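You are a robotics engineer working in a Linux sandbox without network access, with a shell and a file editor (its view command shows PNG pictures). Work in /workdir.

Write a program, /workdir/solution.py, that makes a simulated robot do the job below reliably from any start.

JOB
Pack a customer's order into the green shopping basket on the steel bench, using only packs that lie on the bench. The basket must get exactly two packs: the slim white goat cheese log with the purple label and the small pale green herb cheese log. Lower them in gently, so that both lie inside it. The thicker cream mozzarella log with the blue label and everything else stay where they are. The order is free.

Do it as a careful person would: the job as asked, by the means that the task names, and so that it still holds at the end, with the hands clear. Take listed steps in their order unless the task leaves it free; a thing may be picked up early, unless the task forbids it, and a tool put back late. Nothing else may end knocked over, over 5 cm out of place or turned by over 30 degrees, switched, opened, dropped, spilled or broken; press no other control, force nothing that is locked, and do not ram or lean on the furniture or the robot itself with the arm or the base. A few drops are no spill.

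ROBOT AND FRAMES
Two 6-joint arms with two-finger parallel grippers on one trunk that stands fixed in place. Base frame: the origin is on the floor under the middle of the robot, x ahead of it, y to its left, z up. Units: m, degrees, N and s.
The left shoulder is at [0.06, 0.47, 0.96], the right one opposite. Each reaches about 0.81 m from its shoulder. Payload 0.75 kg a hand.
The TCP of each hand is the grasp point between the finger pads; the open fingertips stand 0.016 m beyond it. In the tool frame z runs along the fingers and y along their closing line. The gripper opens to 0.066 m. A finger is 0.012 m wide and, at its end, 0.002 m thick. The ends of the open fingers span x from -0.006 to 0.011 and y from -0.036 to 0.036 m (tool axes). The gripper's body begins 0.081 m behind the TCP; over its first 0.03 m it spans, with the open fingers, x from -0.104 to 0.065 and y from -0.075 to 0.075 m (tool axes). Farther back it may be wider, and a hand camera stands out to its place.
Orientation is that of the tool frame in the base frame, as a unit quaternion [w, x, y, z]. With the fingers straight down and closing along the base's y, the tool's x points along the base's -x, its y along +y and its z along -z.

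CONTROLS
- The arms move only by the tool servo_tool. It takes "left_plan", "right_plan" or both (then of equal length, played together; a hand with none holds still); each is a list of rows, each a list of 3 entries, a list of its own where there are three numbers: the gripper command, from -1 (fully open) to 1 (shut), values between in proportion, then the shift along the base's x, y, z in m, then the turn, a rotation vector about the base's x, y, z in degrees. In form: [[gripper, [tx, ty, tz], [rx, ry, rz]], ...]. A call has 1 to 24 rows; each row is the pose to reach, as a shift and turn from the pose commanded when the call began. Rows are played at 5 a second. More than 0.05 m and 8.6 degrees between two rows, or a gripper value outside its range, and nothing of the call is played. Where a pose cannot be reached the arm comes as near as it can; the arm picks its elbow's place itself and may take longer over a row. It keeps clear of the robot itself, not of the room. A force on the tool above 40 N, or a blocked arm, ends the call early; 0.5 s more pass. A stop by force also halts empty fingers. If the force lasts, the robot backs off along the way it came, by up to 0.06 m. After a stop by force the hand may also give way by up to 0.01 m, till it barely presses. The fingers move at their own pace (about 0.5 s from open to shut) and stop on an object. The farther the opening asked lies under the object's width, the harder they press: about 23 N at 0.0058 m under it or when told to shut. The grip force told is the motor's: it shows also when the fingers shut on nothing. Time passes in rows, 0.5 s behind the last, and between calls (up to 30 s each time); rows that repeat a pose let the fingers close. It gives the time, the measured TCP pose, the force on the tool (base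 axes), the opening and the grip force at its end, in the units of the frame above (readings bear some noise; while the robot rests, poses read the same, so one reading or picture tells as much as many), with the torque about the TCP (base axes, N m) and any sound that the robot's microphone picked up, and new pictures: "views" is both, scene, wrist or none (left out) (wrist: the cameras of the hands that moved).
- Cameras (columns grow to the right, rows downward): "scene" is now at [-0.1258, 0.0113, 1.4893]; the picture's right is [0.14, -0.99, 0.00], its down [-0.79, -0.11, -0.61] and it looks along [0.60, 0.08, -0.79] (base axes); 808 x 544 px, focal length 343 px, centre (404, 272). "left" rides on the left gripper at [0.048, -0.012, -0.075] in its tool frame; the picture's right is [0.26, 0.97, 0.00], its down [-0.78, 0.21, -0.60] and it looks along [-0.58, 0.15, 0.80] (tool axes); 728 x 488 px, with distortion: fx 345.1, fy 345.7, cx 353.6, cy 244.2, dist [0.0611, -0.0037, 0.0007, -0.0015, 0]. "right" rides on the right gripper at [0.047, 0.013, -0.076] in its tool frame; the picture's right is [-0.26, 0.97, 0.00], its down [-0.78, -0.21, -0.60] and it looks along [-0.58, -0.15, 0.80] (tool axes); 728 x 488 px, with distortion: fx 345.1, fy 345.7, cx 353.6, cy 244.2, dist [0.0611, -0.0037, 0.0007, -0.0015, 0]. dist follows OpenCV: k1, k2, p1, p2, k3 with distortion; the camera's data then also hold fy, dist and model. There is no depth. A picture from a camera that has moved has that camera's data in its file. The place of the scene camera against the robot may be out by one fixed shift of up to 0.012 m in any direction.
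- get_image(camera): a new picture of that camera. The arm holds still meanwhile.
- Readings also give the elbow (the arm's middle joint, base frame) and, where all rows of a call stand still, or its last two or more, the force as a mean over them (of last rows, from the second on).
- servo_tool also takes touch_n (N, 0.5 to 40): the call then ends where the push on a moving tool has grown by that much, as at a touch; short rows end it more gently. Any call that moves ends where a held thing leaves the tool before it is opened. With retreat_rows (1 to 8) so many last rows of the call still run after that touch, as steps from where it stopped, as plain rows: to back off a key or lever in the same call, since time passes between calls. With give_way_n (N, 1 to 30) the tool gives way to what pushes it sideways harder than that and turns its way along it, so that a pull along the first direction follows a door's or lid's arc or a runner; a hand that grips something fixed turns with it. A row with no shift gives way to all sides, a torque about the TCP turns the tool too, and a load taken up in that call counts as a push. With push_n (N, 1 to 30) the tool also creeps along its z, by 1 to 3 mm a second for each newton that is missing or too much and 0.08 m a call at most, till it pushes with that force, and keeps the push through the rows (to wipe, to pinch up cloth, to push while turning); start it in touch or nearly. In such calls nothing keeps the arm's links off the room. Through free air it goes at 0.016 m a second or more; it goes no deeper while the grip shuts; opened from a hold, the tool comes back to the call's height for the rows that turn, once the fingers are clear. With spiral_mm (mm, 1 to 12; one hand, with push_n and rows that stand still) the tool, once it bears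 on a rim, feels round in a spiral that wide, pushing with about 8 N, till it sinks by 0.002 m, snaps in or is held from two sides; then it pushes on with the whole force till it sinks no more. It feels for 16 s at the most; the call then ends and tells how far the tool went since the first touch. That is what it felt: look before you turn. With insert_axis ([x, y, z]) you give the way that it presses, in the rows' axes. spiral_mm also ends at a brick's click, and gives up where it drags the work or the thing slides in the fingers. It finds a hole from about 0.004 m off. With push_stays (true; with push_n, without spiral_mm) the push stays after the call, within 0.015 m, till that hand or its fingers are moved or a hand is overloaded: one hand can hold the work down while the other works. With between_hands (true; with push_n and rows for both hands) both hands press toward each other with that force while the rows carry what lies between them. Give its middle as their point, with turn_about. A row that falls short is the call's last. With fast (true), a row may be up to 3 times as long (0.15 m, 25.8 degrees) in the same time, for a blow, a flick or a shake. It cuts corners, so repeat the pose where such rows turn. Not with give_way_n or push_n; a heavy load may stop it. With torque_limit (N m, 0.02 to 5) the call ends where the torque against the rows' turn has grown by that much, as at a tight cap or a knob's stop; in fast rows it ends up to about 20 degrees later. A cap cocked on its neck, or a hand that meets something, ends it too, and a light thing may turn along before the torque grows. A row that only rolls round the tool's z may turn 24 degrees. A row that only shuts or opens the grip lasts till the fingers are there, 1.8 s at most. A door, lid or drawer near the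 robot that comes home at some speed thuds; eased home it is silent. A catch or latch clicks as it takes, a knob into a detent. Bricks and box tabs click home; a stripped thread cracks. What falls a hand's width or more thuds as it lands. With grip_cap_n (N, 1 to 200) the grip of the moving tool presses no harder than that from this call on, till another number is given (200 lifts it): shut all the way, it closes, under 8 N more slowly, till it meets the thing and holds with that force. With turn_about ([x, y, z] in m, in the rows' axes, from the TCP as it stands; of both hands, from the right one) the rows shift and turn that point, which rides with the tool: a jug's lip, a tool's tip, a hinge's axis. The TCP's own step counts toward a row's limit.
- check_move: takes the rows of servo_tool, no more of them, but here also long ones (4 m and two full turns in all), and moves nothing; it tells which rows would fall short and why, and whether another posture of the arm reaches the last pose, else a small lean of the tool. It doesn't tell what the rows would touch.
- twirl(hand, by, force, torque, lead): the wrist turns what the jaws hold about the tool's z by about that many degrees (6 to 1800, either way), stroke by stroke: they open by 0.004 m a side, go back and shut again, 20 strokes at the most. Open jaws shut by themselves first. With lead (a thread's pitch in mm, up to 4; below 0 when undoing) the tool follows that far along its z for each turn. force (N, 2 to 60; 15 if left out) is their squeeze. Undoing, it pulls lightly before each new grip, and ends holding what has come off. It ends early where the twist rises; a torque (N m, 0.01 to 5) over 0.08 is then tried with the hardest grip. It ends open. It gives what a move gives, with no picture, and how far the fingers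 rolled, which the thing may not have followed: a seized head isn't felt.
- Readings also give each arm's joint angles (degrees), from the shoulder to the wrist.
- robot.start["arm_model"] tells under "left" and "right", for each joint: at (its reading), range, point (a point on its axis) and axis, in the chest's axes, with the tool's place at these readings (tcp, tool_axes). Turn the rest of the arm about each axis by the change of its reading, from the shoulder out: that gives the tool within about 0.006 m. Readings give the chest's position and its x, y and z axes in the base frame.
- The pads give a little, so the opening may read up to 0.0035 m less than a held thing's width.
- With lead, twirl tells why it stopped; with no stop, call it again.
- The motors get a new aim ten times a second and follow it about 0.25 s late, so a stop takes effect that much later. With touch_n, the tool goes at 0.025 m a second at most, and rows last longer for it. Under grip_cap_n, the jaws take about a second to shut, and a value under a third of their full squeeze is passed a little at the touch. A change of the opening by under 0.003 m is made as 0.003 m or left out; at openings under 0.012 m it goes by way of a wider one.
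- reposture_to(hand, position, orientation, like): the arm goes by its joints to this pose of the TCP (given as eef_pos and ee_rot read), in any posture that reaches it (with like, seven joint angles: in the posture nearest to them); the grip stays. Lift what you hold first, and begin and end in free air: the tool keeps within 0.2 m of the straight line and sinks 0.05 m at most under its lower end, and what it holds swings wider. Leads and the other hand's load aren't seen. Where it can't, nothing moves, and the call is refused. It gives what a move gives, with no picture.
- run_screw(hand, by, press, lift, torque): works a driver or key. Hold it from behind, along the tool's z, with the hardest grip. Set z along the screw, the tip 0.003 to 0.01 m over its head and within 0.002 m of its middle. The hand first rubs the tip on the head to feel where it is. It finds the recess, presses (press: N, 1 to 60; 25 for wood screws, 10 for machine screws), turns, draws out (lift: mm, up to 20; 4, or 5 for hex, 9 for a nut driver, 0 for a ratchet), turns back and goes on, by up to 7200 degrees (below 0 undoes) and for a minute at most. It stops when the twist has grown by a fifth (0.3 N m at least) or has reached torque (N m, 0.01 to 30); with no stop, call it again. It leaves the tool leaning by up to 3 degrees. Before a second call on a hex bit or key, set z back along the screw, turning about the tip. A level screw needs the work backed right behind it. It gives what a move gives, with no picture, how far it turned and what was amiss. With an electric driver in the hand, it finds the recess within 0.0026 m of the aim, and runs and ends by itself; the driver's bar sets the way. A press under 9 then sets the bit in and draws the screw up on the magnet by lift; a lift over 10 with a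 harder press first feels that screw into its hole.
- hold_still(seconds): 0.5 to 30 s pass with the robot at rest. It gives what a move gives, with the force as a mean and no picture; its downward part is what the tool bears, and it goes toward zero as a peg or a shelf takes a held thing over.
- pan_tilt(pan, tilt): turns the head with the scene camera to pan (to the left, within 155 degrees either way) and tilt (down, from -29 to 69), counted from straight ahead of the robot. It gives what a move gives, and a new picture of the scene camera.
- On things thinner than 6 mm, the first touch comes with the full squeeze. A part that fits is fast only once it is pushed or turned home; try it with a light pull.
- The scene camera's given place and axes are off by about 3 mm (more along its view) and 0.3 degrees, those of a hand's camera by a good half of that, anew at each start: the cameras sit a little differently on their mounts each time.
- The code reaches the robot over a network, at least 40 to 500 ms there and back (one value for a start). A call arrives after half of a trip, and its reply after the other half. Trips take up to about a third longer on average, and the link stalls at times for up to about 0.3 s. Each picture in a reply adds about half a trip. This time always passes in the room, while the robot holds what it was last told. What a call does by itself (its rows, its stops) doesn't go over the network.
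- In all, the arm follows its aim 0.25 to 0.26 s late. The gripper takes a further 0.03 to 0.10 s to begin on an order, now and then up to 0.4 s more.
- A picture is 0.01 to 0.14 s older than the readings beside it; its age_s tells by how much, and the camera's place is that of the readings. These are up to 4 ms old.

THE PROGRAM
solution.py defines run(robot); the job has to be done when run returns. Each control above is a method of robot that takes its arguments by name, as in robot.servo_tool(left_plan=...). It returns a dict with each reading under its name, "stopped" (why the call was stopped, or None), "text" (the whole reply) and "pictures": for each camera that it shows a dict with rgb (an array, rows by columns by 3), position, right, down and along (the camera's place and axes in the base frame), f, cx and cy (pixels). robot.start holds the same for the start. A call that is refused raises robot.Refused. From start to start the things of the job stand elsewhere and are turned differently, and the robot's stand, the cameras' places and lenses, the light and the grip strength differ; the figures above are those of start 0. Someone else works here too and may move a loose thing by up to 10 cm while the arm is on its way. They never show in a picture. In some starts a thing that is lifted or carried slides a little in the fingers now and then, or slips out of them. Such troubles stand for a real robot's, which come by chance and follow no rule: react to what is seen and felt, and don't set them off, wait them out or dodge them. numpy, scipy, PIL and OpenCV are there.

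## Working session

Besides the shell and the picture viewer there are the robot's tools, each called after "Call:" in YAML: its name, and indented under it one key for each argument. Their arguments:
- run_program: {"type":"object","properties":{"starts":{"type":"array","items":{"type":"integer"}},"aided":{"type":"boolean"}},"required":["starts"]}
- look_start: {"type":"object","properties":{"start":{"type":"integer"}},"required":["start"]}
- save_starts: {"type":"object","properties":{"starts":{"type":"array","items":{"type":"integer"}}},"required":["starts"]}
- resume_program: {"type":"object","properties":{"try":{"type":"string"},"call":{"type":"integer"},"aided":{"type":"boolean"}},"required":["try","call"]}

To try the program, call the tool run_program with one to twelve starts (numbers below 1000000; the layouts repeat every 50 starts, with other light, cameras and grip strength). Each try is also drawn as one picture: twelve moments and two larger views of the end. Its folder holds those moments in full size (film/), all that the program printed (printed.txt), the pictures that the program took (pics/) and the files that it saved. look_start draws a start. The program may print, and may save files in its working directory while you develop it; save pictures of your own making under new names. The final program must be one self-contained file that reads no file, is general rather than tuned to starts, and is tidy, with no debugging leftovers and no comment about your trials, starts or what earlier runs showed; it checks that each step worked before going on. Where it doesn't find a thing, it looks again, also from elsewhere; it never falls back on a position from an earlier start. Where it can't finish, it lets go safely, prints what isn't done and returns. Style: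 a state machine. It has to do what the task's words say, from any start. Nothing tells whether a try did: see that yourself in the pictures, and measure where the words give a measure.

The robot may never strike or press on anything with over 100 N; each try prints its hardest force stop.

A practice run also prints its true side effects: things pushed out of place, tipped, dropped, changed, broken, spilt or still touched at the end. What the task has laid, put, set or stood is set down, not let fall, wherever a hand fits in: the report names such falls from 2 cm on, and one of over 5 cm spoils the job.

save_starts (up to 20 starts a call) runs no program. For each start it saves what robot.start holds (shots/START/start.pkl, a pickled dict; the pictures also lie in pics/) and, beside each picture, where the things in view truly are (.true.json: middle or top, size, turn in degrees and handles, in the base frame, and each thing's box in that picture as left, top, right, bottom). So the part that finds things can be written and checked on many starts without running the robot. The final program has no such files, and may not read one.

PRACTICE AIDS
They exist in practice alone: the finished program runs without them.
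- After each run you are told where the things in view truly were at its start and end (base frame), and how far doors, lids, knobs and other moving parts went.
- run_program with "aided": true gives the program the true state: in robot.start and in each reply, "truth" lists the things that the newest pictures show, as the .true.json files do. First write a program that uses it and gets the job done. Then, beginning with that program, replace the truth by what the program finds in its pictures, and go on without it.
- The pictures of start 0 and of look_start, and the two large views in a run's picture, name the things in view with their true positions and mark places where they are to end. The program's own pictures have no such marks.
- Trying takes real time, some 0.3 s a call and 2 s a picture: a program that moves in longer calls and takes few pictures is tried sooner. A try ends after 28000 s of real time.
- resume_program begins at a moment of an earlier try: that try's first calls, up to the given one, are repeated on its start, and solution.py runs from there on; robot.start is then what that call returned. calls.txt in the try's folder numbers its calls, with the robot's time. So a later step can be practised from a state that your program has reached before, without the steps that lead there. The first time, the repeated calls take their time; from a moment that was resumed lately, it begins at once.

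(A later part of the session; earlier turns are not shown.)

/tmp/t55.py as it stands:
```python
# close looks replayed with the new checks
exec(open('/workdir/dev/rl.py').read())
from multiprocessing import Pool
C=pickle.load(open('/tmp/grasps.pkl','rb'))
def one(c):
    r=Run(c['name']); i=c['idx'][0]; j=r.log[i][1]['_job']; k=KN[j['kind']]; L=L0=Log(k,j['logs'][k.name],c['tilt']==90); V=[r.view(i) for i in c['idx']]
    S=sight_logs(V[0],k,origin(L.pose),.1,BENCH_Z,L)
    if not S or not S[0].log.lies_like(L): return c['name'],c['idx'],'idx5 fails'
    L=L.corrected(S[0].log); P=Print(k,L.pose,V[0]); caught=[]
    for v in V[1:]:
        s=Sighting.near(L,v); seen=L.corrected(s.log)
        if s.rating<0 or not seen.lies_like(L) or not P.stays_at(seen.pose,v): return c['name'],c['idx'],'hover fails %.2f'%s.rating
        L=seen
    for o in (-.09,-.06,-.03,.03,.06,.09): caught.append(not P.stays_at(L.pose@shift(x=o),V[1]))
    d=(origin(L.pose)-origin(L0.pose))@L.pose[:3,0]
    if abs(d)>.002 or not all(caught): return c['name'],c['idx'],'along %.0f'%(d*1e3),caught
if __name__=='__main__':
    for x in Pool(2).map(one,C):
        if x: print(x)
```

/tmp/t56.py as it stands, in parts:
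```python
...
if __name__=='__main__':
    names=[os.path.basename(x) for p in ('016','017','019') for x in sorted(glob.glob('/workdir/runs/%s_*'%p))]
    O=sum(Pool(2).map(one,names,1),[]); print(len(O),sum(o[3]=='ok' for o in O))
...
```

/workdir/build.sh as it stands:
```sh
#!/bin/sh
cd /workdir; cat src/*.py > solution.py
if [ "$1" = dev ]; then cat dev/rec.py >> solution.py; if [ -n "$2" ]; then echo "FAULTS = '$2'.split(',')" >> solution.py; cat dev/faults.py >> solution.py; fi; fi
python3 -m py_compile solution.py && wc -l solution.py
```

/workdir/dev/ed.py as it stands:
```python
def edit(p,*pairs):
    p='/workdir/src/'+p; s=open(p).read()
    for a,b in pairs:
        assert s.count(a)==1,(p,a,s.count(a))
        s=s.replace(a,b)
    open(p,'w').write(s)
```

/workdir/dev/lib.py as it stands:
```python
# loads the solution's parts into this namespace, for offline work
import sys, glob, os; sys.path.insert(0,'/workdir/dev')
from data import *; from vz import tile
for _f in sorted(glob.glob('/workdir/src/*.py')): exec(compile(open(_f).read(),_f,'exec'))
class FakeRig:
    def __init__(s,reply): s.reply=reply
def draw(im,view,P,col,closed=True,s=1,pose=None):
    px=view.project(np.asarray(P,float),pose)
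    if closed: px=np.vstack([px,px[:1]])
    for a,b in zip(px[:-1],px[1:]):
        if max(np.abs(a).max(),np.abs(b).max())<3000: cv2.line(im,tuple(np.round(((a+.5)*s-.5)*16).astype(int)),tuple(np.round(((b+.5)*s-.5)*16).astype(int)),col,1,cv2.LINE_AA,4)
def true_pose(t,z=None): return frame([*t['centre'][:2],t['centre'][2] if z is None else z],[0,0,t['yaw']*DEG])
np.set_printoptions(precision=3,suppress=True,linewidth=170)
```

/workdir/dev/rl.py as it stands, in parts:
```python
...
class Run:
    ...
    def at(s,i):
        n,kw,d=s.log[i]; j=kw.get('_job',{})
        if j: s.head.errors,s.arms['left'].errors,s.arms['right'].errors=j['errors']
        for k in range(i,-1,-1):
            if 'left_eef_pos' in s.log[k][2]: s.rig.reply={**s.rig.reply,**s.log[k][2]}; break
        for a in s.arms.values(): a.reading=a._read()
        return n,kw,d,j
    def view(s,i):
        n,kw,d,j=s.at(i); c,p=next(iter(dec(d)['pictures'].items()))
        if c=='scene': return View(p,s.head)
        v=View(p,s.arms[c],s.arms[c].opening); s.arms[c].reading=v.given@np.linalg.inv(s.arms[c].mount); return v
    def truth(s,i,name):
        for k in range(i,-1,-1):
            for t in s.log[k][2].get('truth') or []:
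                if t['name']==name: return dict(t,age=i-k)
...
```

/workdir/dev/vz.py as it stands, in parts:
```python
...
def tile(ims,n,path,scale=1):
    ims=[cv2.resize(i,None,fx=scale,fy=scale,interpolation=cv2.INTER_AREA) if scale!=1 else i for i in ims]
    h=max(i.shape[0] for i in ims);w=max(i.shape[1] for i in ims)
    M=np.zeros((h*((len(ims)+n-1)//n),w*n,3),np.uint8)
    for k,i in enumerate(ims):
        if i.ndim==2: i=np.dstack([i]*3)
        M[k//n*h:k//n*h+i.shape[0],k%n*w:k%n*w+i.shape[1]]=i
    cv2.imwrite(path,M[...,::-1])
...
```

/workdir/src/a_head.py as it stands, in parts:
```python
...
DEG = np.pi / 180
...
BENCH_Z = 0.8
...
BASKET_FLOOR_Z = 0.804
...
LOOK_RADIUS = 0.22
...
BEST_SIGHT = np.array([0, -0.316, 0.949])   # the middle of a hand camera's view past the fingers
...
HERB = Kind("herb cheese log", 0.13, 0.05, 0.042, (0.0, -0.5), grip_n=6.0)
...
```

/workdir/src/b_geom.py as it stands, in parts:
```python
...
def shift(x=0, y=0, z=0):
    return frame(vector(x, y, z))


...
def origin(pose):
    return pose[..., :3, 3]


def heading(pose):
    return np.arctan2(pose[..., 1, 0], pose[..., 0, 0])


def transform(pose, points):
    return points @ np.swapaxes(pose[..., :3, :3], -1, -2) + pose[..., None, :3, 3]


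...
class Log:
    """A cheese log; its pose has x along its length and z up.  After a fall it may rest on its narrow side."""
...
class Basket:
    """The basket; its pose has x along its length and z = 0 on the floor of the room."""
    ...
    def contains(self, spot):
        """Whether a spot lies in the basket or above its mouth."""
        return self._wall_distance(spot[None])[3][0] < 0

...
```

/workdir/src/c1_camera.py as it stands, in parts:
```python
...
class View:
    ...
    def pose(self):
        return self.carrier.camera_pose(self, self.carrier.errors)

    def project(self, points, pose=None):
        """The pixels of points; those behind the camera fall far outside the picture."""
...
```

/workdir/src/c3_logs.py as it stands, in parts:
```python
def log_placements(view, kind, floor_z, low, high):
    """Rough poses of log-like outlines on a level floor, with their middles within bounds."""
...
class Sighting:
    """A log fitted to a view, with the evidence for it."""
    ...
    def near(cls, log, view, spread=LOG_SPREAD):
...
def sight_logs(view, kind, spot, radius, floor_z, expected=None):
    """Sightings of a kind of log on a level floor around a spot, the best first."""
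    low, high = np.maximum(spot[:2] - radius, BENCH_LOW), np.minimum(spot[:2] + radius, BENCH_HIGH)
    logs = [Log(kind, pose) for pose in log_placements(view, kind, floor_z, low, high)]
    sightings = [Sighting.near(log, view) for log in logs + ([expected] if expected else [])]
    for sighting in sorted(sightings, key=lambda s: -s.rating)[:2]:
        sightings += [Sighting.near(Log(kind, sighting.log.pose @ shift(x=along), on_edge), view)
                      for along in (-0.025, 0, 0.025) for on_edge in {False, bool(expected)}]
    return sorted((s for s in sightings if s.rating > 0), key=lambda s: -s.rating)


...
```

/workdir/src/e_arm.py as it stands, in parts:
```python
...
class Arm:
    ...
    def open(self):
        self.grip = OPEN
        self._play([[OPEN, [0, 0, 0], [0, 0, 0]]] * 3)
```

Call:
resume_program:
  try: "019_start103"
  call: 83
  aided: true

```text
start 103: the program ran to its end; ended at 658 s after 216 calls; force stops 0; side effects: none; picture: runs/020_start103/film.png
truly, at the start (base frame, m): goat log pack middle [0.297, 0.282, 0.821], turned 103.0 degrees; shopping basket middle [0.42, -0.07, 0.915], turned -90.0 degrees; herb log pack middle [0.443, -0.402, 0.821], turned -79.0 degrees; shopping basket right handle middle [0.421, -0.232, 1.034], turned to 90.0 degrees (shut 90.0, open -12.0); shopping basket left handle middle [0.421, 0.092, 1.034], turned to 90.0 degrees (shut 90.0, open -12.0); spare price tag middle [0.56, 0.47, 0.801], turned -90.0 degrees
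truly, at the end (base frame, m): goat log pack middle [0.408, 0.015, 0.825], turned 95.0 degrees; shopping basket middle [0.42, -0.07, 0.915], turned -90.0 degrees; herb log pack middle [0.407, -0.143, 0.829], turned 37.0 degrees; mozzarella log pack middle [0.39, -0.54, 0.825], turned 0.0 degrees; shopping basket right handle middle [0.421, -0.232, 1.034], turned to 90.0 degrees (shut 90.0, open -12.0)
truly, parts that move: shopping basket right handle turns from 90 (shut) to -12 (open) degrees: 90 at the start, 90 to 90 on the way, 90 at the end; shopping basket left handle turns from 90 (shut) to -12 (open) degrees: 90 at the start, 90 to 90 on the way, 90 at the end; deli scale tare button slides from 0 (shut) to 2 (open) mm: -0 at the start, -0 to -0 on the way, -0 at the end; sealer switch turns from -22 (shut) to 22 (open) degrees: -22 at the start, -22 to -22 on the way, -22 at the end; print button slides from 0 (shut) to 3 (open) mm: -0 at the start, -0 to -0 on the way, -0 at the end; printer switch turns from -22 (shut) to 22 (open) degrees: -22 at the start, -22 to -22 on the way, -22 at the end
Not done: the herb cheese log isn't seen in the basket.
appr61 rele89 appr136 rele164 fini214 t=656
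```

Call:
resume_program:
  try: "019_start106"
  call: 56
  aided: true

```text
start 106: the program ran to its end; ended at 355 s after 123 calls; force stops 0; side effects: none; picture: runs/021_start106/film.png
truly, at the start (base frame, m): goat log pack middle [0.428, 0.331, 0.821], turned -148.0 degrees; shopping basket middle [0.432, -0.025, 0.915], turned 0.0 degrees; herb log pack middle [0.49, -0.258, 0.821], turned 34.0 degrees; mozzarella log pack middle [0.44, -0.44, 0.825], turned 0.0 degrees; tub lid middle [0.63, -0.51, 0.86], turned -80.0 degrees; tub lid middle [0.62, -0.38, 0.851], turned -90.0 degrees
truly, at the end (base frame, m): goat log pack middle [0.394, -0.012, 0.825], turned 85.0 degrees; shopping basket middle [0.432, -0.025, 0.915], turned 0.0 degrees; herb log pack middle [0.312, -0.032, 0.825], turned 86.0 degrees; mozzarella log pack middle [0.44, -0.44, 0.825], turned 0.0 degrees
truly, parts that move: shopping basket left handle turns from 90 (shut) to -12 (open) degrees: 90 at the start, 90 to 90 on the way, 90 at the end; shopping basket right handle turns from 90 (shut) to -12 (open) degrees: 90 at the start, 90 to 90 on the way, 90 at the end; sealer switch turns from -22 (shut) to 22 (open) degrees: -22 at the start, -22 to -22 on the way, -22 at the end; deli scale tare button slides from 0 (shut) to 2 (open) mm: -0 at the start, -0 to -0 on the way, -0 at the end
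appr49 rele77 appr85 rele113 fini121 t=352
```

Call:
resume_program:
  try: "016_start53"
  call: 56
  aided: true

```text
start 53: the program ran to its end; ended at 398 s after 136 calls; force stops 0; side effects: none; picture: runs/022_start53/film.png
truly, at the start (base frame, m): goat log pack middle [0.297, 0.282, 0.821], turned 103.0 degrees; shopping basket middle [0.42, -0.07, 0.915], turned -90.0 degrees; herb log pack middle [0.443, -0.402, 0.821], turned -79.0 degrees; shopping basket right handle middle [0.421, -0.232, 1.034], turned to 90.0 degrees (shut 90.0, open -12.0); mozzarella log pack middle [0.39, -0.54, 0.825], turned 0.0 degrees; tub lid middle [0.575, -0.35, 0.885], turned -90.0 degrees; tub lid middle [0.57, -0.48, 0.851], turned -90.0 degrees; shopping basket left handle middle [0.421, 0.092, 1.034], turned to 90.0 degrees (shut 90.0, open -12.0); herb feta tub middle [0.57, -0.48, 0.826], turned -90.0 degrees; tub lid middle [0.58, -0.61, 0.86], turned -80.0 degrees; expired brined feta tub middle [0.575, -0.35, 0.843], turned -90.0 degrees; spare price tag middle [0.56, 0.47, 0.801], turned -90.0 degrees
truly, at the end (base frame, m): goat log pack middle [0.403, 0.023, 0.825], turned -180.0 degrees; shopping basket middle [0.42, -0.07, 0.915], turned -90.0 degrees; herb log pack middle [0.386, -0.145, 0.825], turned 107.0 degrees; mozzarella log pack middle [0.39, -0.54, 0.825], turned 0.0 degrees; shopping basket right handle middle [0.421, -0.232, 1.034], turned to 90.0 degrees (shut 90.0, open -12.0)
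truly, parts that move: shopping basket right handle turns from 90 (shut) to -12 (open) degrees: 90 at the start, 90 to 90 on the way, 90 at the end; shopping basket left handle turns from 90 (shut) to -12 (open) degrees: 90 at the start, 90 to 90 on the way, 90 at the end; deli scale tare button slides from 0 (shut) to 2 (open) mm: -0 at the start, -0 to -0 on the way, -0 at the end; sealer switch turns from -22 (shut) to 22 (open) degrees: -22 at the start, -22 to -22 on the way, -22 at the end; print button slides from 0 (shut) to 3 (open) mm: -0 at the start, -0 to -0 on the way, -0 at the end; printer switch turns from -22 (shut) to 22 (open) degrees: -22 at the start, -22 to -22 on the way, -22 at the end
[51] the right hand came down on something
appr46 reco52 appr61 rele90 appr98 rele126 fini134 t=396
```

```bash
cd /workdir && python3 dev/an.py '02[012]_*' && cat > /tmp/t60.py <<'E'
exec(open('/workdir/dev/rl.py').read())
r=Run('020_start103'); ims=[]; k=HERB
for i in range(89,len(r.log)):
    n,kw,d,j=r.at(i)
    if n=='get_image' and j['state']=='SEARCH':
        v=r.view(i); B=Basket(j['basket']); ray=v.pose[:3,:3]@BEST_SIGHT; spot=origin(v.pose)+ray*(BENCH_Z-v.pose[2,3])/ray[2]
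        if not B.contains(spot): continue
        t=r.truth(i,TN[k]); T=Log(k,true_pose(t,.825),True); exp=Log(k,j['logs'][k.name]); s=Sighting.near(T,v); S=sight_logs(v,k,spot,LOOK_RADIUS,BASKET_FLOOR_Z,exp)
        print(i,kw['camera'],t['centre'],t['yaw'],t['tilt'],'exp',origin(exp.pose),'%.0f'%(heading(exp.pose)/DEG),'true fit o%.2f p%.2f own%.3f f%.3f'%(s.outline,s.pale,s.own,s.foreign),[(origin(q.log.pose)[:2],round(float(q.rating),2)) for q in S[:2]])
        im=v.rgb.copy(); p=v.project(transform(s.log.pose,s.log.wrapper)); cv2.polylines(im,[cv2.convexHull(p.astype(np.int32))],True,(255,0,0),1)
        c=p.mean(0).astype(int); im=np.pad(im,((100,100),(100,100),(0,0)))[c[1]+10:c[1]+190,c[0]+10:c[0]+190]; ims.append(cv2.resize(im,(360,360),interpolation=cv2.INTER_CUBIC))
tile(ims[:8],4,'/tmp/v.png')
E
python3 /tmp/t60.py
```

```text
 103 hr G74 F6 e(-2 -1 -2) lean10 w41 g5.1 | l1/-10 l8/-4 c11/9 l8/-4 r8/-4 | F5 gap4 tilt89
 103 gl G149 F7 e(1 -6 3) lean0 w50 g9.5 | l3/-0 l3/-0 c4/-1 l7/2 r7/2 | F4 gap9 tilt9
 106 hr G62 F6 e(7 1 3) lean28 w50 g4.5 | l5/24 l5/24 c7/24 l5/24 r5/24 | F4 gap3 tilt6
 106 gl G98 F7 e(2 -3 2) lean1 w50 g9.3 | l2/0 l2/1 c2/1 l2/2 r2/2 | F7 gap4 tilt15
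 53 hr G74 F6 e(6 0 12) lean21 w52 g4.8 | l11/-0 l11/1 c10/2 l11/1 r11/1 | F6 gap0 tilt2
 53 gl G111 F8 e(3 -8 3) lean0 w50 g10.7 | l9/2 l9/2 c14/3 l14/3 r14/3 | F5 gap2 tilt2
94 right [0.407, -0.143, 0.829] 37.0 90 exp [ 0.407 -0.147  0.825] -143 true fit o0.39 p0.86 own0.121 f0.000 []
97 right [0.407, -0.143, 0.829] 37.0 90 exp [ 0.407 -0.147  0.825] -143 true fit o0.48 p0.84 own0.120 f0.000 []
100 right [0.407, -0.143, 0.829] 37.0 90 exp [ 0.407 -0.147  0.825] -143 true fit o0.39 p0.87 own0.103 f0.000 []
103 left [0.407, -0.143, 0.829] 37.0 90 exp [ 0.407 -0.147  0.825] -143 true fit o0.31 p0.34 own0.026 f0.000 []
169 right [0.407, -0.143, 0.829] 37.0 90 exp [ 0.407 -0.147  0.825] -143 true fit o0.38 p0.86 own0.118 f0.000 []
172 left [0.407, -0.143, 0.829] 37.0 90 exp [ 0.407 -0.147  0.825] -143 true fit o0.28 p0.72 own0.009 f0.000 []Traceback (most recent call last):
  File "/tmp/t60.py", line 11, in <module>
    c=p.mean(0).astype(int); im=np.pad(im,((100,100),(100,100),(0,0)))[c[1]+10:c[1]+190,c[0]+10:c[0]+190]; ims.append(cv2.resize(im,(360,360),interpolation=cv2.INTER_CUBIC))
                                                                                                                      ~~~~~~~~~~^^^^^^^^^^^^^^^^^^^^^^^^^^^^^^^^^^^^^^^^^^^^
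cv2.error: OpenCV(4.12.0) /io/opencv/modules/imgproc/src/resize.cpp:4208: error: (-215:Assertion failed) !ssize.empty() in function 'resize'
```

View /tmp/v.png

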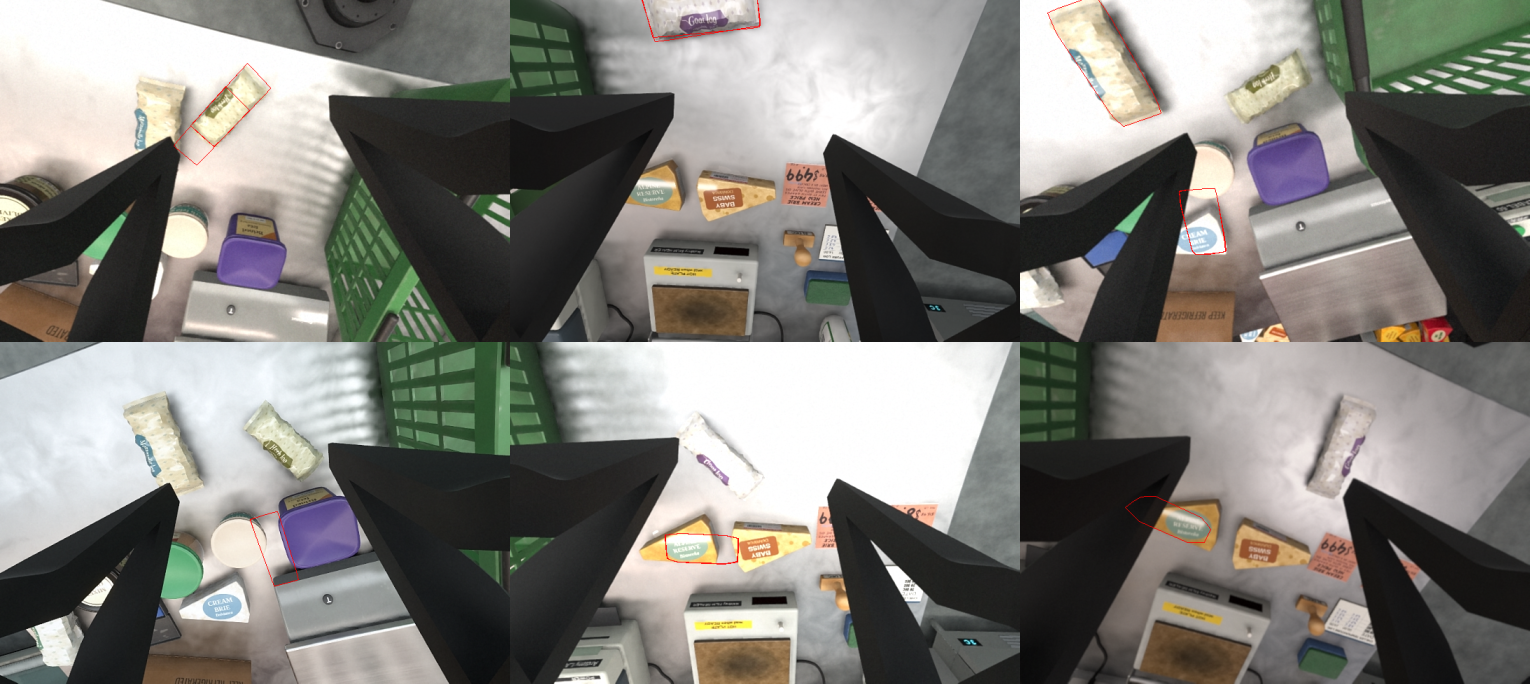

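```bash
cd /workdir && python3 - <<'E'
exec(open('dev/ed.py').read())
s=open('src/c3_logs.py').read(); a=s.index("    logs = [Log(kind, pose) for pose in log_placements"); b=s.index("    return sorted((s for s in sightings")
s=s[:a]+'''    poses = log_placements(view, kind, floor_z, low, high) + ([expected.pose] if expected else [])
    sightings = [Sighting.near(Log(kind, pose, on_edge), view) for pose in poses for on_edge in (False, True)]
    for log in [s.log for s in sorted(sightings, key=lambda s: -s.rating)[:2]]:
        sightings += [Sighting.near(replace(log, pose=log.pose @ shift(x=along)), view) for along in (-0.02, 0, 0.02)]
'''+s[b:]
open('src/c3_logs.py','w').write(s)
s=open('/tmp/t56.py').read().replace("('016','017','019')","('016','017','019','020','021','022')"); open('/tmp/t56.py','w').write(s)
E
python3 /tmp/t55.py;  python3 /tmp/t56.py | grep -v "unlabelled', np.True_"
```

```text
277 262
('016_start50', 40, 'h', 'BAD', array([7., 2.]), 0.04, True, np.False_)
('016_start50', 57, 'm', 'unlabelled', np.False_)
('016_start53', 43, 'g', 'BAD', array([ -4., -12.]), 0.1, False, np.False_)
('016_start53', 104, 'g', 'BAD', array([ -4., -12.]), 0.09, False, np.False_)
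('017_start109', 306, 'g', 'unlabelled', np.False_)
```

```bash
cd /workdir && ./build.sh dev && cp -r src old/src_023
```

```text
1517 solution.py
```

Call:
run_program:
  starts: [105,107,108,110,112,113,114,115,116,117,118,119]
  aided: true

```text
start 105: the program ran to its end; ended at 251 s after 131 calls; force stops 0; side effects: none; picture: runs/023_start105/film.png
truly, at the start (base frame, m): goat log pack middle [0.415, 0.471, 0.821], turned 10.0 degrees; shopping basket middle [0.451, 0.021, 0.915], turned 2.0 degrees; herb log pack middle [0.383, -0.269, 0.821], turned -11.0 degrees; mozzarella log pack middle [0.39, -0.44, 0.825], turned 0.0 degrees; tub lid middle [0.58, -0.51, 0.86], turned -80.0 degrees; tub lid middle [0.57, -0.38, 0.851], turned -90.0 degrees; grated parmesan tub middle [0.58, -0.51, 0.831], turned -80.0 degrees; herb feta tub middle [0.57, -0.38, 0.826], turned -90.0 degrees; tub lid middle [0.57, -0.65, 0.858], turned -90.0 degrees; fresh cut baby swiss wedge middle [0.578, 0.441, 0.818], turned -80.0 degrees; tub lid middle [0.575, -0.25, 0.885], turned -90.0 degrees
truly, at the end (base frame, m): goat log pack middle [0.345, 0.019, 0.825], turned -87.0 degrees; shopping basket middle [0.451, 0.021, 0.915], turned 2.0 degrees; herb log pack middle [0.422, -0.006, 0.825], turned 77.0 degrees; mozzarella log pack middle [0.39, -0.44, 0.825], turned 0.0 degrees
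truly, parts that move: shopping basket left handle turns from 90 (shut) to -12 (open) degrees: 90 at the start, 90 to 90 on the way, 90 at the end; deli scale tare button slides from 0 (shut) to 2 (open) mm: -0 at the start, -0 to -0 on the way, -0 at the end; shopping basket right handle turns from 90 (shut) to -12 (open) degrees: 90 at the start, 90 to 90 on the way, 90 at the end; sealer switch turns from -22 (shut) to 22 (open) degrees: -22 at the start, -22 to -22 on the way, -22 at the end
[50] the herb cheese log isn't under the hand
appr46 reco51 appr60 rele88 appr96 rele124 fini132 t=249

start 107: the program ran to its end; ended at 246 s after 131 calls; force stops 0; side effects: none; picture: runs/023_start107/film.png
truly, at the start (base frame, m): goat log pack middle [0.343, 0.288, 0.821], turned 24.0 degrees; shopping basket middle [0.42, -0.02, 0.915], turned -90.0 degrees; herb log pack middle [0.396, -0.32, 0.821], turned 179.0 degrees; shopping basket right handle middle [0.421, -0.182, 1.034], turned to 90.0 degrees (shut 90.0, open -12.0); mozzarella log pack middle [0.39, -0.49, 0.825], turned 0.0 degrees; shopping basket left handle middle [0.421, 0.142, 1.034], turned to 90.0 degrees (shut 90.0, open -12.0); tub lid middle [0.57, -0.43, 0.851], turned -90.0 degrees; tub lid middle [0.58, -0.56, 0.86], turned -80.0 degrees; tub lid middle [0.575, -0.3, 0.885], turned -90.0 degrees; herb feta tub middle [0.57, -0.43, 0.826], turned -90.0 degrees; grated parmesan tub middle [0.58, -0.56, 0.831], turned -80.0 degrees; spare price tag middle [0.56, 0.52, 0.801], turned -90.0 degrees; fresh cut baby swiss wedge middle [0.578, 0.391, 0.818], turned -80.0 degrees
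truly, at the end (base frame, m): goat log pack middle [0.411, 0.045, 0.825], turned -88.0 degrees; shopping basket middle [0.42, -0.02, 0.915], turned -90.0 degrees; herb log pack middle [0.404, -0.096, 0.825], turned -180.0 degrees; mozzarella log pack middle [0.39, -0.49, 0.825], turned 0.0 degrees; shopping basket right handle middle [0.421, -0.182, 1.034], turned to 90.0 degrees (shut 90.0, open -12.0)
truly, parts that move: shopping basket right handle turns from 90 (shut) to -12 (open) degrees: 90 at the start, 90 to 90 on the way, 90 at the end; shopping basket left handle turns from 90 (shut) to -12 (open) degrees: 90 at the start, 90 to 90 on the way, 90 at the end; deli scale tare button slides from 0 (shut) to 2 (open) mm: -0 at the start, -0 to -0 on the way, -0 at the end; sealer switch turns from -22 (shut) to 22 (open) degrees: -22 at the start, -22 to -22 on the way, -22 at the end; print button slides from 0 (shut) to 3 (open) mm: -0 at the start, -0 to -0 on the way, -0 at the end; printer switch turns from -22 (shut) to 22 (open) degrees: -22 at the start, -22 to -22 on the way, -22 at the end
[50] the herb cheese log isn't under the hand
appr46 reco51 appr60 rele88 appr96 rele124 fini132 t=243

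start 108: the program ran to its end; ended at 256 s after 144 calls; force stops 0; side effects: none; picture: runs/023_start108/film.png
truly, at the start (base frame, m): goat log pack middle [0.364, 0.363, 0.821], turned -57.0 degrees; shopping basket middle [0.42, -0.02, 0.915], turned -90.0 degrees; herb log pack middle [0.419, -0.387, 0.821], turned 7.0 degrees; shopping basket right handle middle [0.421, -0.182, 1.034], turned to 90.0 degrees (shut 90.0, open -12.0); mozzarella log pack middle [0.39, -0.49, 0.825], turned 0.0 degrees; shopping basket left handle middle [0.421, 0.142, 1.034], turned to 90.0 degrees (shut 90.0, open -12.0); tub lid middle [0.57, -0.43, 0.851], turned -90.0 degrees; tub lid middle [0.58, -0.56, 0.86], turned -80.0 degrees; tub lid middle [0.575, -0.3, 0.885], turned -90.0 degrees; herb feta tub middle [0.57, -0.43, 0.826], turned -90.0 degrees; grated parmesan tub middle [0.58, -0.56, 0.831], turned -80.0 degrees; spare price tag middle [0.56, 0.52, 0.801], turned -90.0 degrees; fresh cut baby swiss wedge middle [0.578, 0.391, 0.818], turned -80.0 degrees; expired brined feta tub middle [0.575, -0.3, 0.843], turned -90.0 degrees
truly, at the end (base frame, m): goat log pack middle [0.421, 0.048, 0.825], turned -128.0 degrees; shopping basket middle [0.42, -0.02, 0.915], turned -90.0 degrees; herb log pack middle [0.409, -0.092, 0.825], turned 45.0 degrees; mozzarella log pack middle [0.39, -0.49, 0.825], turned 0.0 degrees; shopping basket right handle middle [0.421, -0.182, 1.034], turned to 90.0 degrees (shut 90.0, open -12.0)
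truly, parts that move: shopping basket right handle turns from 90 (shut) to -12 (open) degrees: 90 at the start, 90 to 90 on the way, 90 at the end; shopping basket left handle turns from 90 (shut) to -12 (open) degrees: 90 at the start, 90 to 90 on the way, 90 at the end; deli scale tare button slides from 0 (shut) to 2 (open) mm: -0 at the start, -0 to -0 on the way, -0 at the end; sealer switch turns from -22 (shut) to 22 (open) degrees: -22 at the start, -22 to -22 on the way, -22 at the end; print button slides from 0 (shut) to 3 (open) mm: -0 at the start, -0 to -0 on the way, -0 at the end; printer switch turns from -22 (shut) to 22 (open) degrees: -22 at the start, -22 to -22 on the way, -22 at the end
[98] the left arm stopped in row 9 (left hand): the held thing left the tool; the commanded pose is now the measure
appr46 rele74 appr82 reco99 appr109 rele137 fini145 t=253

start 110: the program ran to its end; ended at 241 s after 131 calls; force stops 0; side effects: none; picture: runs/023_start110/film.png
truly, at the start (base frame, m): goat log pack middle [0.5, 0.329, 0.821], turned -88.0 degrees; shopping basket middle [0.47, -0.02, 0.915], turned -90.0 degrees; herb log pack middle [0.379, -0.357, 0.821], turned -82.0 degrees; mozzarella log pack middle [0.44, -0.49, 0.825], turned 0.0 degrees; shopping basket right handle middle [0.471, -0.182, 1.034], turned to 90.0 degrees (shut 90.0, open -12.0); shopping basket left handle middle [0.471, 0.142, 1.034], turned to 90.0 degrees (shut 90.0, open -12.0); tub lid middle [0.62, -0.43, 0.851], turned -90.0 degrees; tub lid middle [0.63, -0.56, 0.86], turned -80.0 degrees
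truly, at the end (base frame, m): goat log pack middle [0.461, 0.052, 0.825], turned -44.0 degrees; shopping basket middle [0.47, -0.02, 0.915], turned -90.0 degrees; herb log pack middle [0.465, -0.077, 0.825], turned -45.0 degrees; mozzarella log pack middle [0.44, -0.49, 0.825], turned 0.0 degrees
truly, parts that move: shopping basket right handle turns from 90 (shut) to -12 (open) degrees: 90 at the start, 90 to 90 on the way, 90 at the end; shopping basket left handle turns from 90 (shut) to -12 (open) degrees: 90 at the start, 90 to 90 on the way, 90 at the end; sealer switch turns from -22 (shut) to 22 (open) degrees: -22 at the start, -22 to -22 on the way, -22 at the end; deli scale tare button slides from 0 (shut) to 2 (open) mm: -0 at the start, -0 to -0 on the way, -0 at the end; print button slides from 0 (shut) to 3 (open) mm: -0 at the start, -0 to -0 on the way, -0 at the end; printer switch turns from -22 (shut) to 22 (open) degrees: -22 at the start, -22 to -22 on the way, -22 at the end
[50] the herb cheese log isn't under the hand
appr46 reco51 appr60 rele88 appr96 rele124 fini132 t=238

start 112: the program ran to its end; ended at 303 s after 172 calls; force stops 0; side effects: none; picture: runs/023_start112/film.png
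truly, at the start (base frame, m): goat log pack middle [0.424, 0.301, 0.821], turned 43.0 degrees; shopping basket middle [0.47, -0.02, 0.915], turned -90.0 degrees; herb log pack middle [0.486, -0.359, 0.821], turned 81.0 degrees; shopping basket right handle middle [0.471, -0.182, 1.034], turned to 90.0 degrees (shut 90.0, open -12.0); mozzarella log pack middle [0.44, -0.49, 0.825], turned 0.0 degrees; shopping basket left handle middle [0.471, 0.142, 1.034], turned to 90.0 degrees (shut 90.0, open -12.0); tub lid middle [0.62, -0.43, 0.851], turned -90.0 degrees
truly, at the end (base frame, m): goat log pack middle [0.448, 0.063, 0.825], turned -45.0 degrees; shopping basket middle [0.47, -0.02, 0.915], turned -90.0 degrees; herb log pack middle [0.467, -0.09, 0.825], turned 84.0 degrees; mozzarella log pack middle [0.44, -0.49, 0.825], turned 0.0 degrees
truly, parts that move: shopping basket right handle turns from 90 (shut) to -12 (open) degrees: 90 at the start, 90 to 90 on the way, 90 at the end; shopping basket left handle turns from 90 (shut) to -12 (open) degrees: 90 at the start, 90 to 90 on the way, 90 at the end; sealer switch turns from -22 (shut) to 22 (open) degrees: -22 at the start, -22 to -22 on the way, -22 at the end; deli scale tare button slides from 0 (shut) to 2 (open) mm: -0 at the start, -0 to -0 on the way, -0 at the end; print button slides from 0 (shut) to 3 (open) mm: -0 at the start, -0 to -0 on the way, -0 at the end; printer switch turns from -22 (shut) to 22 (open) degrees: -22 at the start, -22 to -22 on the way, -22 at the end
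[61] the herb cheese log has slipped
[62] the left arm stopped in row 1 (right hand): the held thing left the tool; the commanded pose is now the measur
[126] the left arm stopped in row 6 (left hand): the held thing left the tool; the commanded pose is now the measure
appr46 reco62 reco63 appr76 rele104 appr112 reco127 appr137 rele165 fini173 t=301

start 113: the program ran to its end; ended at 207 s after 117 calls; force stops 0; side effects: none; picture: runs/023_start113/film.png
truly, at the start (base frame, m): goat log pack middle [0.377, 0.317, 0.821], turned 23.0 degrees; shopping basket middle [0.42, 0.03, 0.915], turned -90.0 degrees; herb log pack middle [0.333, -0.294, 0.821], turned 28.0 degrees; shopping basket left handle middle [0.421, 0.192, 1.034], turned to 90.0 degrees (shut 90.0, open -12.0); mozzarella log pack middle [0.39, -0.44, 0.825], turned 0.0 degrees; shopping basket right handle middle [0.421, -0.132, 1.034], turned to 90.0 degrees (shut 90.0, open -12.0); tub lid middle [0.58, -0.51, 0.86], turned -80.0 degrees; tub lid middle [0.57, -0.38, 0.851], turned -90.0 degrees; grated parmesan tub middle [0.58, -0.51, 0.831], turned -80.0 degrees; herb feta tub middle [0.57, -0.38, 0.826], turned -90.0 degrees; tub lid middle [0.57, -0.65, 0.858], turned -90.0 degrees; fresh cut baby swiss wedge middle [0.578, 0.441, 0.818], turned -80.0 degrees; tub lid middle [0.575, -0.25, 0.885], turned -90.0 degrees
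truly, at the end (base frame, m): goat log pack middle [0.409, 0.102, 0.825], turned -46.0 degrees; shopping basket middle [0.42, 0.03, 0.915], turned -90.0 degrees; herb log pack middle [0.413, -0.039, 0.825], turned -39.0 degrees; mozzarella log pack middle [0.39, -0.44, 0.825], turned 0.0 degrees; shopping basket left handle middle [0.421, 0.192, 1.034], turned to 90.0 degrees (shut 90.0, open -12.0)
truly, parts that move: shopping basket left handle turns from 90 (shut) to -12 (open) degrees: 90 at the start, 90 to 90 on the way, 90 at the end; shopping basket right handle turns from 90 (shut) to -12 (open) degrees: 90 at the start, 90 to 90 on the way, 90 at the end; deli scale tare button slides from 0 (shut) to 2 (open) mm: -0 at the start, -0 to -0 on the way, -0 at the end; sealer switch turns from -22 (shut) to 22 (open) degrees: -22 at the start, -22 to -22 on the way, -22 at the end; print button slides from 0 (shut) to 3 (open) mm: -0 at the start, -0 to -0 on the way, -0 at the end; printer switch turns from -22 (shut) to 22 (open) degrees: -22 at the start, -22 to -22 on the way, -22 at the end
appr46 rele74 appr82 rele110 fini118 t=205

start 114: the program ran to its end; ended at 263 s after 143 calls; force stops 0; side effects: none; picture: runs/023_start114/film.png
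truly, at the start (base frame, m): goat log pack middle [0.442, 0.231, 0.821], turned -9.0 degrees; shopping basket middle [0.47, -0.07, 0.915], turned -90.0 degrees; herb log pack middle [0.32, -0.371, 0.821], turned 104.0 degrees; shopping basket right handle middle [0.471, -0.232, 1.034], turned to 90.0 degrees (shut 90.0, open -12.0); mozzarella log pack middle [0.44, -0.54, 0.825], turned 0.0 degrees; shopping basket left handle middle [0.471, 0.092, 1.034], turned to 90.0 degrees (shut 90.0, open -12.0); tub lid middle [0.625, -0.35, 0.885], turned -90.0 degrees; tub lid middle [0.62, -0.48, 0.851], turned -90.0 degrees
truly, at the end (base frame, m): goat log pack middle [0.466, -0.066, 0.825], turned -179.0 degrees; shopping basket middle [0.47, -0.07, 0.915], turned -90.0 degrees; herb log pack middle [0.464, -0.157, 0.825], turned -176.0 degrees; mozzarella log pack middle [0.44, -0.54, 0.825], turned 0.0 degrees; shopping basket right handle middle [0.471, -0.232, 1.034], turned to 90.0 degrees (shut 90.0, open -12.0)
truly, parts that move: shopping basket right handle turns from 90 (shut) to -12 (open) degrees: 90 at the start, 90 to 90 on the way, 90 at the end; shopping basket left handle turns from 90 (shut) to -12 (open) degrees: 90 at the start, 90 to 90 on the way, 90 at the end; print button slides from 0 (shut) to 3 (open) mm: -0 at the start, -0 to -0 on the way, -0 at the end; sealer switch turns from -22 (shut) to 22 (open) degrees: -22 at the start, -22 to -22 on the way, -22 at the end; printer switch turns from -22 (shut) to 22 (open) degrees: -22 at the start, -22 to -22 on the way, -22 at the end
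appr52 rele80 appr88 hand106 rele136 fini144 t=260

start 115: the program ran to its end; ended at 285 s after 138 calls; force stops 0; side effects: none; picture: runs/023_start115/film.png
truly, at the start (base frame, m): goat log pack middle [0.4, 0.349, 0.821], turned 57.0 degrees; shopping basket middle [0.441, -0.041, 0.915], turned 3.0 degrees; herb log pack middle [0.439, -0.31, 0.821], turned 31.0 degrees; mozzarella log pack middle [0.39, -0.49, 0.825], turned 0.0 degrees; tub lid middle [0.57, -0.43, 0.851], turned -90.0 degrees; tub lid middle [0.58, -0.56, 0.86], turned -80.0 degrees; tub lid middle [0.575, -0.3, 0.885], turned -90.0 degrees; herb feta tub middle [0.57, -0.43, 0.826], turned -90.0 degrees; grated parmesan tub middle [0.58, -0.56, 0.831], turned -80.0 degrees; spare price tag middle [0.56, 0.52, 0.801], turned -90.0 degrees; shopping basket left handle middle [0.279, -0.047, 1.034], turned to 90.0 degrees (shut 90.0, open -12.0)
truly, at the end (base frame, m): goat log pack middle [0.36, -0.048, 0.825], turned -88.0 degrees; shopping basket middle [0.441, -0.041, 0.915], turned 3.0 degrees; herb log pack middle [0.449, -0.059, 0.825], turned 93.0 degrees; mozzarella log pack middle [0.39, -0.49, 0.825], turned 0.0 degrees
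truly, parts that move: shopping basket left handle turns from 90 (shut) to -12 (open) degrees: 90 at the start, 90 to 90 on the way, 90 at the end; deli scale tare button slides from 0 (shut) to 2 (open) mm: -0 at the start, -0 to -0 on the way, -0 at the end; shopping basket right handle turns from 90 (shut) to -12 (open) degrees: 90 at the start, 90 to 90 on the way, 90 at the end; sealer switch turns from -22 (shut) to 22 (open) degrees: -22 at the start, -22 to -22 on the way, -22 at the end
appr46 rele74 appr82 hand100 rele131 fini139 t=282

start 116: the program ran to its end; ended at 360 s after 177 calls; force stops 0; side effects: none; picture: runs/023_start116/film.png
truly, at the start (base frame, m): goat log pack middle [0.406, 0.39, 0.821], turned 40.0 degrees; shopping basket middle [0.47, -0.02, 0.915], turned -90.0 degrees; herb log pack middle [0.396, -0.332, 0.821], turned -83.0 degrees; shopping basket right handle middle [0.471, -0.182, 1.034], turned to 90.0 degrees (shut 90.0, open -12.0); mozzarella log pack middle [0.44, -0.49, 0.825], turned 0.0 degrees; shopping basket left handle middle [0.471, 0.142, 1.034], turned to 90.0 degrees (shut 90.0, open -12.0); tub lid middle [0.62, -0.43, 0.851], turned -90.0 degrees
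truly, at the end (base frame, m): goat log pack middle [0.449, 0.066, 0.825], turned -87.0 degrees; shopping basket middle [0.47, -0.02, 0.915], turned -90.0 degrees; herb log pack middle [0.46, -0.1, 0.825], turned 42.0 degrees; mozzarella log pack middle [0.44, -0.49, 0.825], turned 0.0 degrees
truly, parts that move: shopping basket right handle turns from 90 (shut) to -12 (open) degrees: 90 at the start, 90 to 90 on the way, 90 at the end; shopping basket left handle turns from 90 (shut) to -12 (open) degrees: 90 at the start, 90 to 90 on the way, 90 at the end; sealer switch turns from -22 (shut) to 22 (open) degrees: -22 at the start, -22 to -22 on the way, -22 at the end; deli scale tare button slides from 0 (shut) to 2 (open) mm: -0 at the start, -0 to -0 on the way, -0 at the end; print button slides from 0 (shut) to 3 (open) mm: -0 at the start, -0 to -0 on the way, -0 at the end; printer switch turns from -22 (shut) to 22 (open) degrees: -22 at the start, -22 to -22 on the way, -22 at the end
[62] the right arm stopped in row 9 (right hand): the held thing left the tool; the commanded pose is now the measu
[88] the herb cheese log has slipped
[89] the left arm stopped in row 1 (right hand): the held thing left the tool; the commanded pose is now the measur
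appr46 reco63 appr73 reco89 reco90 appr106 rele134 appr142 rele170 fini178 t=358

start 117: the program ran to its end; ended at 239 s after 118 calls; force stops 0; side effects: none; picture: runs/023_start117/film.png
truly, at the start (base frame, m): goat log pack middle [0.367, 0.427, 0.821], turned 67.0 degrees; shopping basket middle [0.42, -0.02, 0.915], turned -90.0 degrees; herb log pack middle [0.441, -0.319, 0.821], turned -41.0 degrees; shopping basket right handle middle [0.421, -0.182, 1.034], turned to 90.0 degrees (shut 90.0, open -12.0); mozzarella log pack middle [0.39, -0.49, 0.825], turned 0.0 degrees; shopping basket left handle middle [0.421, 0.142, 1.034], turned to 90.0 degrees (shut 90.0, open -12.0); tub lid middle [0.57, -0.43, 0.851], turned -90.0 degrees; tub lid middle [0.58, -0.56, 0.86], turned -80.0 degrees; tub lid middle [0.575, -0.3, 0.885], turned -90.0 degrees; herb feta tub middle [0.57, -0.43, 0.826], turned -90.0 degrees; grated parmesan tub middle [0.58, -0.56, 0.831], turned -80.0 degrees; spare price tag middle [0.56, 0.52, 0.801], turned -90.0 degrees; fresh cut baby swiss wedge middle [0.578, 0.391, 0.818], turned -80.0 degrees
truly, at the end (base frame, m): goat log pack middle [0.416, 0.045, 0.825], turned -128.0 degrees; shopping basket middle [0.42, -0.02, 0.915], turned -90.0 degrees; herb log pack middle [0.414, -0.086, 0.825], turned 47.0 degrees; mozzarella log pack middle [0.39, -0.49, 0.825], turned 0.0 degrees; shopping basket right handle middle [0.421, -0.182, 1.034], turned to 90.0 degrees (shut 90.0, open -12.0)
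truly, parts that move: shopping basket right handle turns from 90 (shut) to -12 (open) degrees: 90 at the start, 90 to 90 on the way, 90 at the end; shopping basket left handle turns from 90 (shut) to -12 (open) degrees: 90 at the start, 90 to 90 on the way, 90 at the end; deli scale tare button slides from 0 (shut) to 2 (open) mm: -0 at the start, -0 to -0 on the way, -0 at the end; sealer switch turns from -22 (shut) to 22 (open) degrees: -22 at the start, -22 to -22 on the way, -22 at the end; print button slides from 0 (shut) to 3 (open) mm: -0 at the start, -0 to -0 on the way, -0 at the end; printer switch turns from -22 (shut) to 22 (open) degrees: -22 at the start, -22 to -22 on the way, -22 at the end
appr46 rele74 appr82 rele111 fini119 t=236

start 118: the program ran to its end; ended at 207 s after 117 calls; force stops 0; side effects: none; picture: runs/023_start118/film.png
truly, at the start (base frame, m): goat log pack middle [0.427, 0.311, 0.821], turned 44.0 degrees; shopping basket middle [0.406, -0.048, 0.915], turned 176.0 degrees; herb log pack middle [0.286, -0.317, 0.821], turned 24.0 degrees; mozzarella log pack middle [0.39, -0.49, 0.825], turned 0.0 degrees; tub lid middle [0.57, -0.43, 0.851], turned -90.0 degrees; tub lid middle [0.58, -0.56, 0.86], turned -80.0 degrees; tub lid middle [0.575, -0.3, 0.885], turned -90.0 degrees; herb feta tub middle [0.57, -0.43, 0.826], turned -90.0 degrees; grated parmesan tub middle [0.58, -0.56, 0.831], turned -80.0 degrees; spare price tag middle [0.56, 0.52, 0.801], turned -90.0 degrees
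truly, at the end (base frame, m): goat log pack middle [0.334, -0.027, 0.825], turned 30.0 degrees; shopping basket middle [0.406, -0.048, 0.915], turned 176.0 degrees; herb log pack middle [0.443, -0.06, 0.825], turned 27.0 degrees; mozzarella log pack middle [0.39, -0.49, 0.825], turned 0.0 degrees
truly, parts that move: shopping basket right handle turns from 90 (shut) to -12 (open) degrees: 90 at the start, 90 to 90 on the way, 90 at the end; deli scale tare button slides from 0 (shut) to 2 (open) mm: -0 at the start, -0 to -0 on the way, -0 at the end; shopping basket left handle turns from 90 (shut) to -12 (open) degrees: 90 at the start, 90 to 90 on the way, 90 at the end; sealer switch turns from -22 (shut) to 22 (open) degrees: -22 at the start, -22 to -22 on the way, -22 at the end
appr46 rele74 appr82 rele110 fini118 t=205

start 119: the program ran to its end; ended at 469 s after 223 calls; force stops 0; side effects: none; picture: runs/023_start119/film.png
truly, at the start (base frame, m): goat log pack middle [0.377, 0.473, 0.821], turned -177.0 degrees; shopping basket middle [0.425, -0.01, 0.915], turned -177.0 degrees; herb log pack middle [0.305, -0.277, 0.821], turned 7.0 degrees; mozzarella log pack middle [0.39, -0.44, 0.825], turned 0.0 degrees; tub lid middle [0.58, -0.51, 0.86], turned -80.0 degrees; tub lid middle [0.57, -0.38, 0.851], turned -90.0 degrees; grated parmesan tub middle [0.58, -0.51, 0.831], turned -80.0 degrees; herb feta tub middle [0.57, -0.38, 0.826], turned -90.0 degrees; tub lid middle [0.57, -0.65, 0.858], turned -90.0 degrees; fresh cut baby swiss wedge middle [0.578, 0.441, 0.818], turned -80.0 degrees; tub lid middle [0.575, -0.25, 0.885], turned -90.0 degrees
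truly, at the end (base frame, m): goat log pack middle [0.348, 0.008, 0.829], turned -138.0 degrees; shopping basket middle [0.425, -0.01, 0.915], turned -177.0 degrees; herb log pack middle [0.425, -0.029, 0.825], turned 57.0 degrees; mozzarella log pack middle [0.39, -0.44, 0.825], turned 0.0 degrees
truly, parts that move: shopping basket right handle turns from 90 (shut) to -12 (open) degrees: 90 at the start, 90 to 90 on the way, 90 at the end; deli scale tare button slides from 0 (shut) to 2 (open) mm: -0 at the start, -0 to -0 on the way, -0 at the end; shopping basket left handle turns from 90 (shut) to -12 (open) degrees: 90 at the start, 90 to 90 on the way, 90 at the end; sealer switch turns from -22 (shut) to 22 (open) degrees: -22 at the start, -22 to -22 on the way, -22 at the end; print button slides from 0 (shut) to 3 (open) mm: -0 at the start, -0 to -0 on the way, -0 at the end; printer switch turns from -22 (shut) to 22 (open) degrees: -22 at the start, -22 to -22 on the way, -22 at the end
[50] the herb cheese log isn't under the hand
[75] the herb cheese log has slid in the fingers
[148] the left arm stopped in row 14 (left hand): the held thing left the tool; the commanded pose is now the measur
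[174] the left arm stopped in row 6 (left hand): the held thing left the tool; the commanded pose is now the measure
appr46 reco51 appr60 rele82 appr93 rele121 appr129 reco149 appr158 reco175 appr188 rele216 fini224 t=467
```

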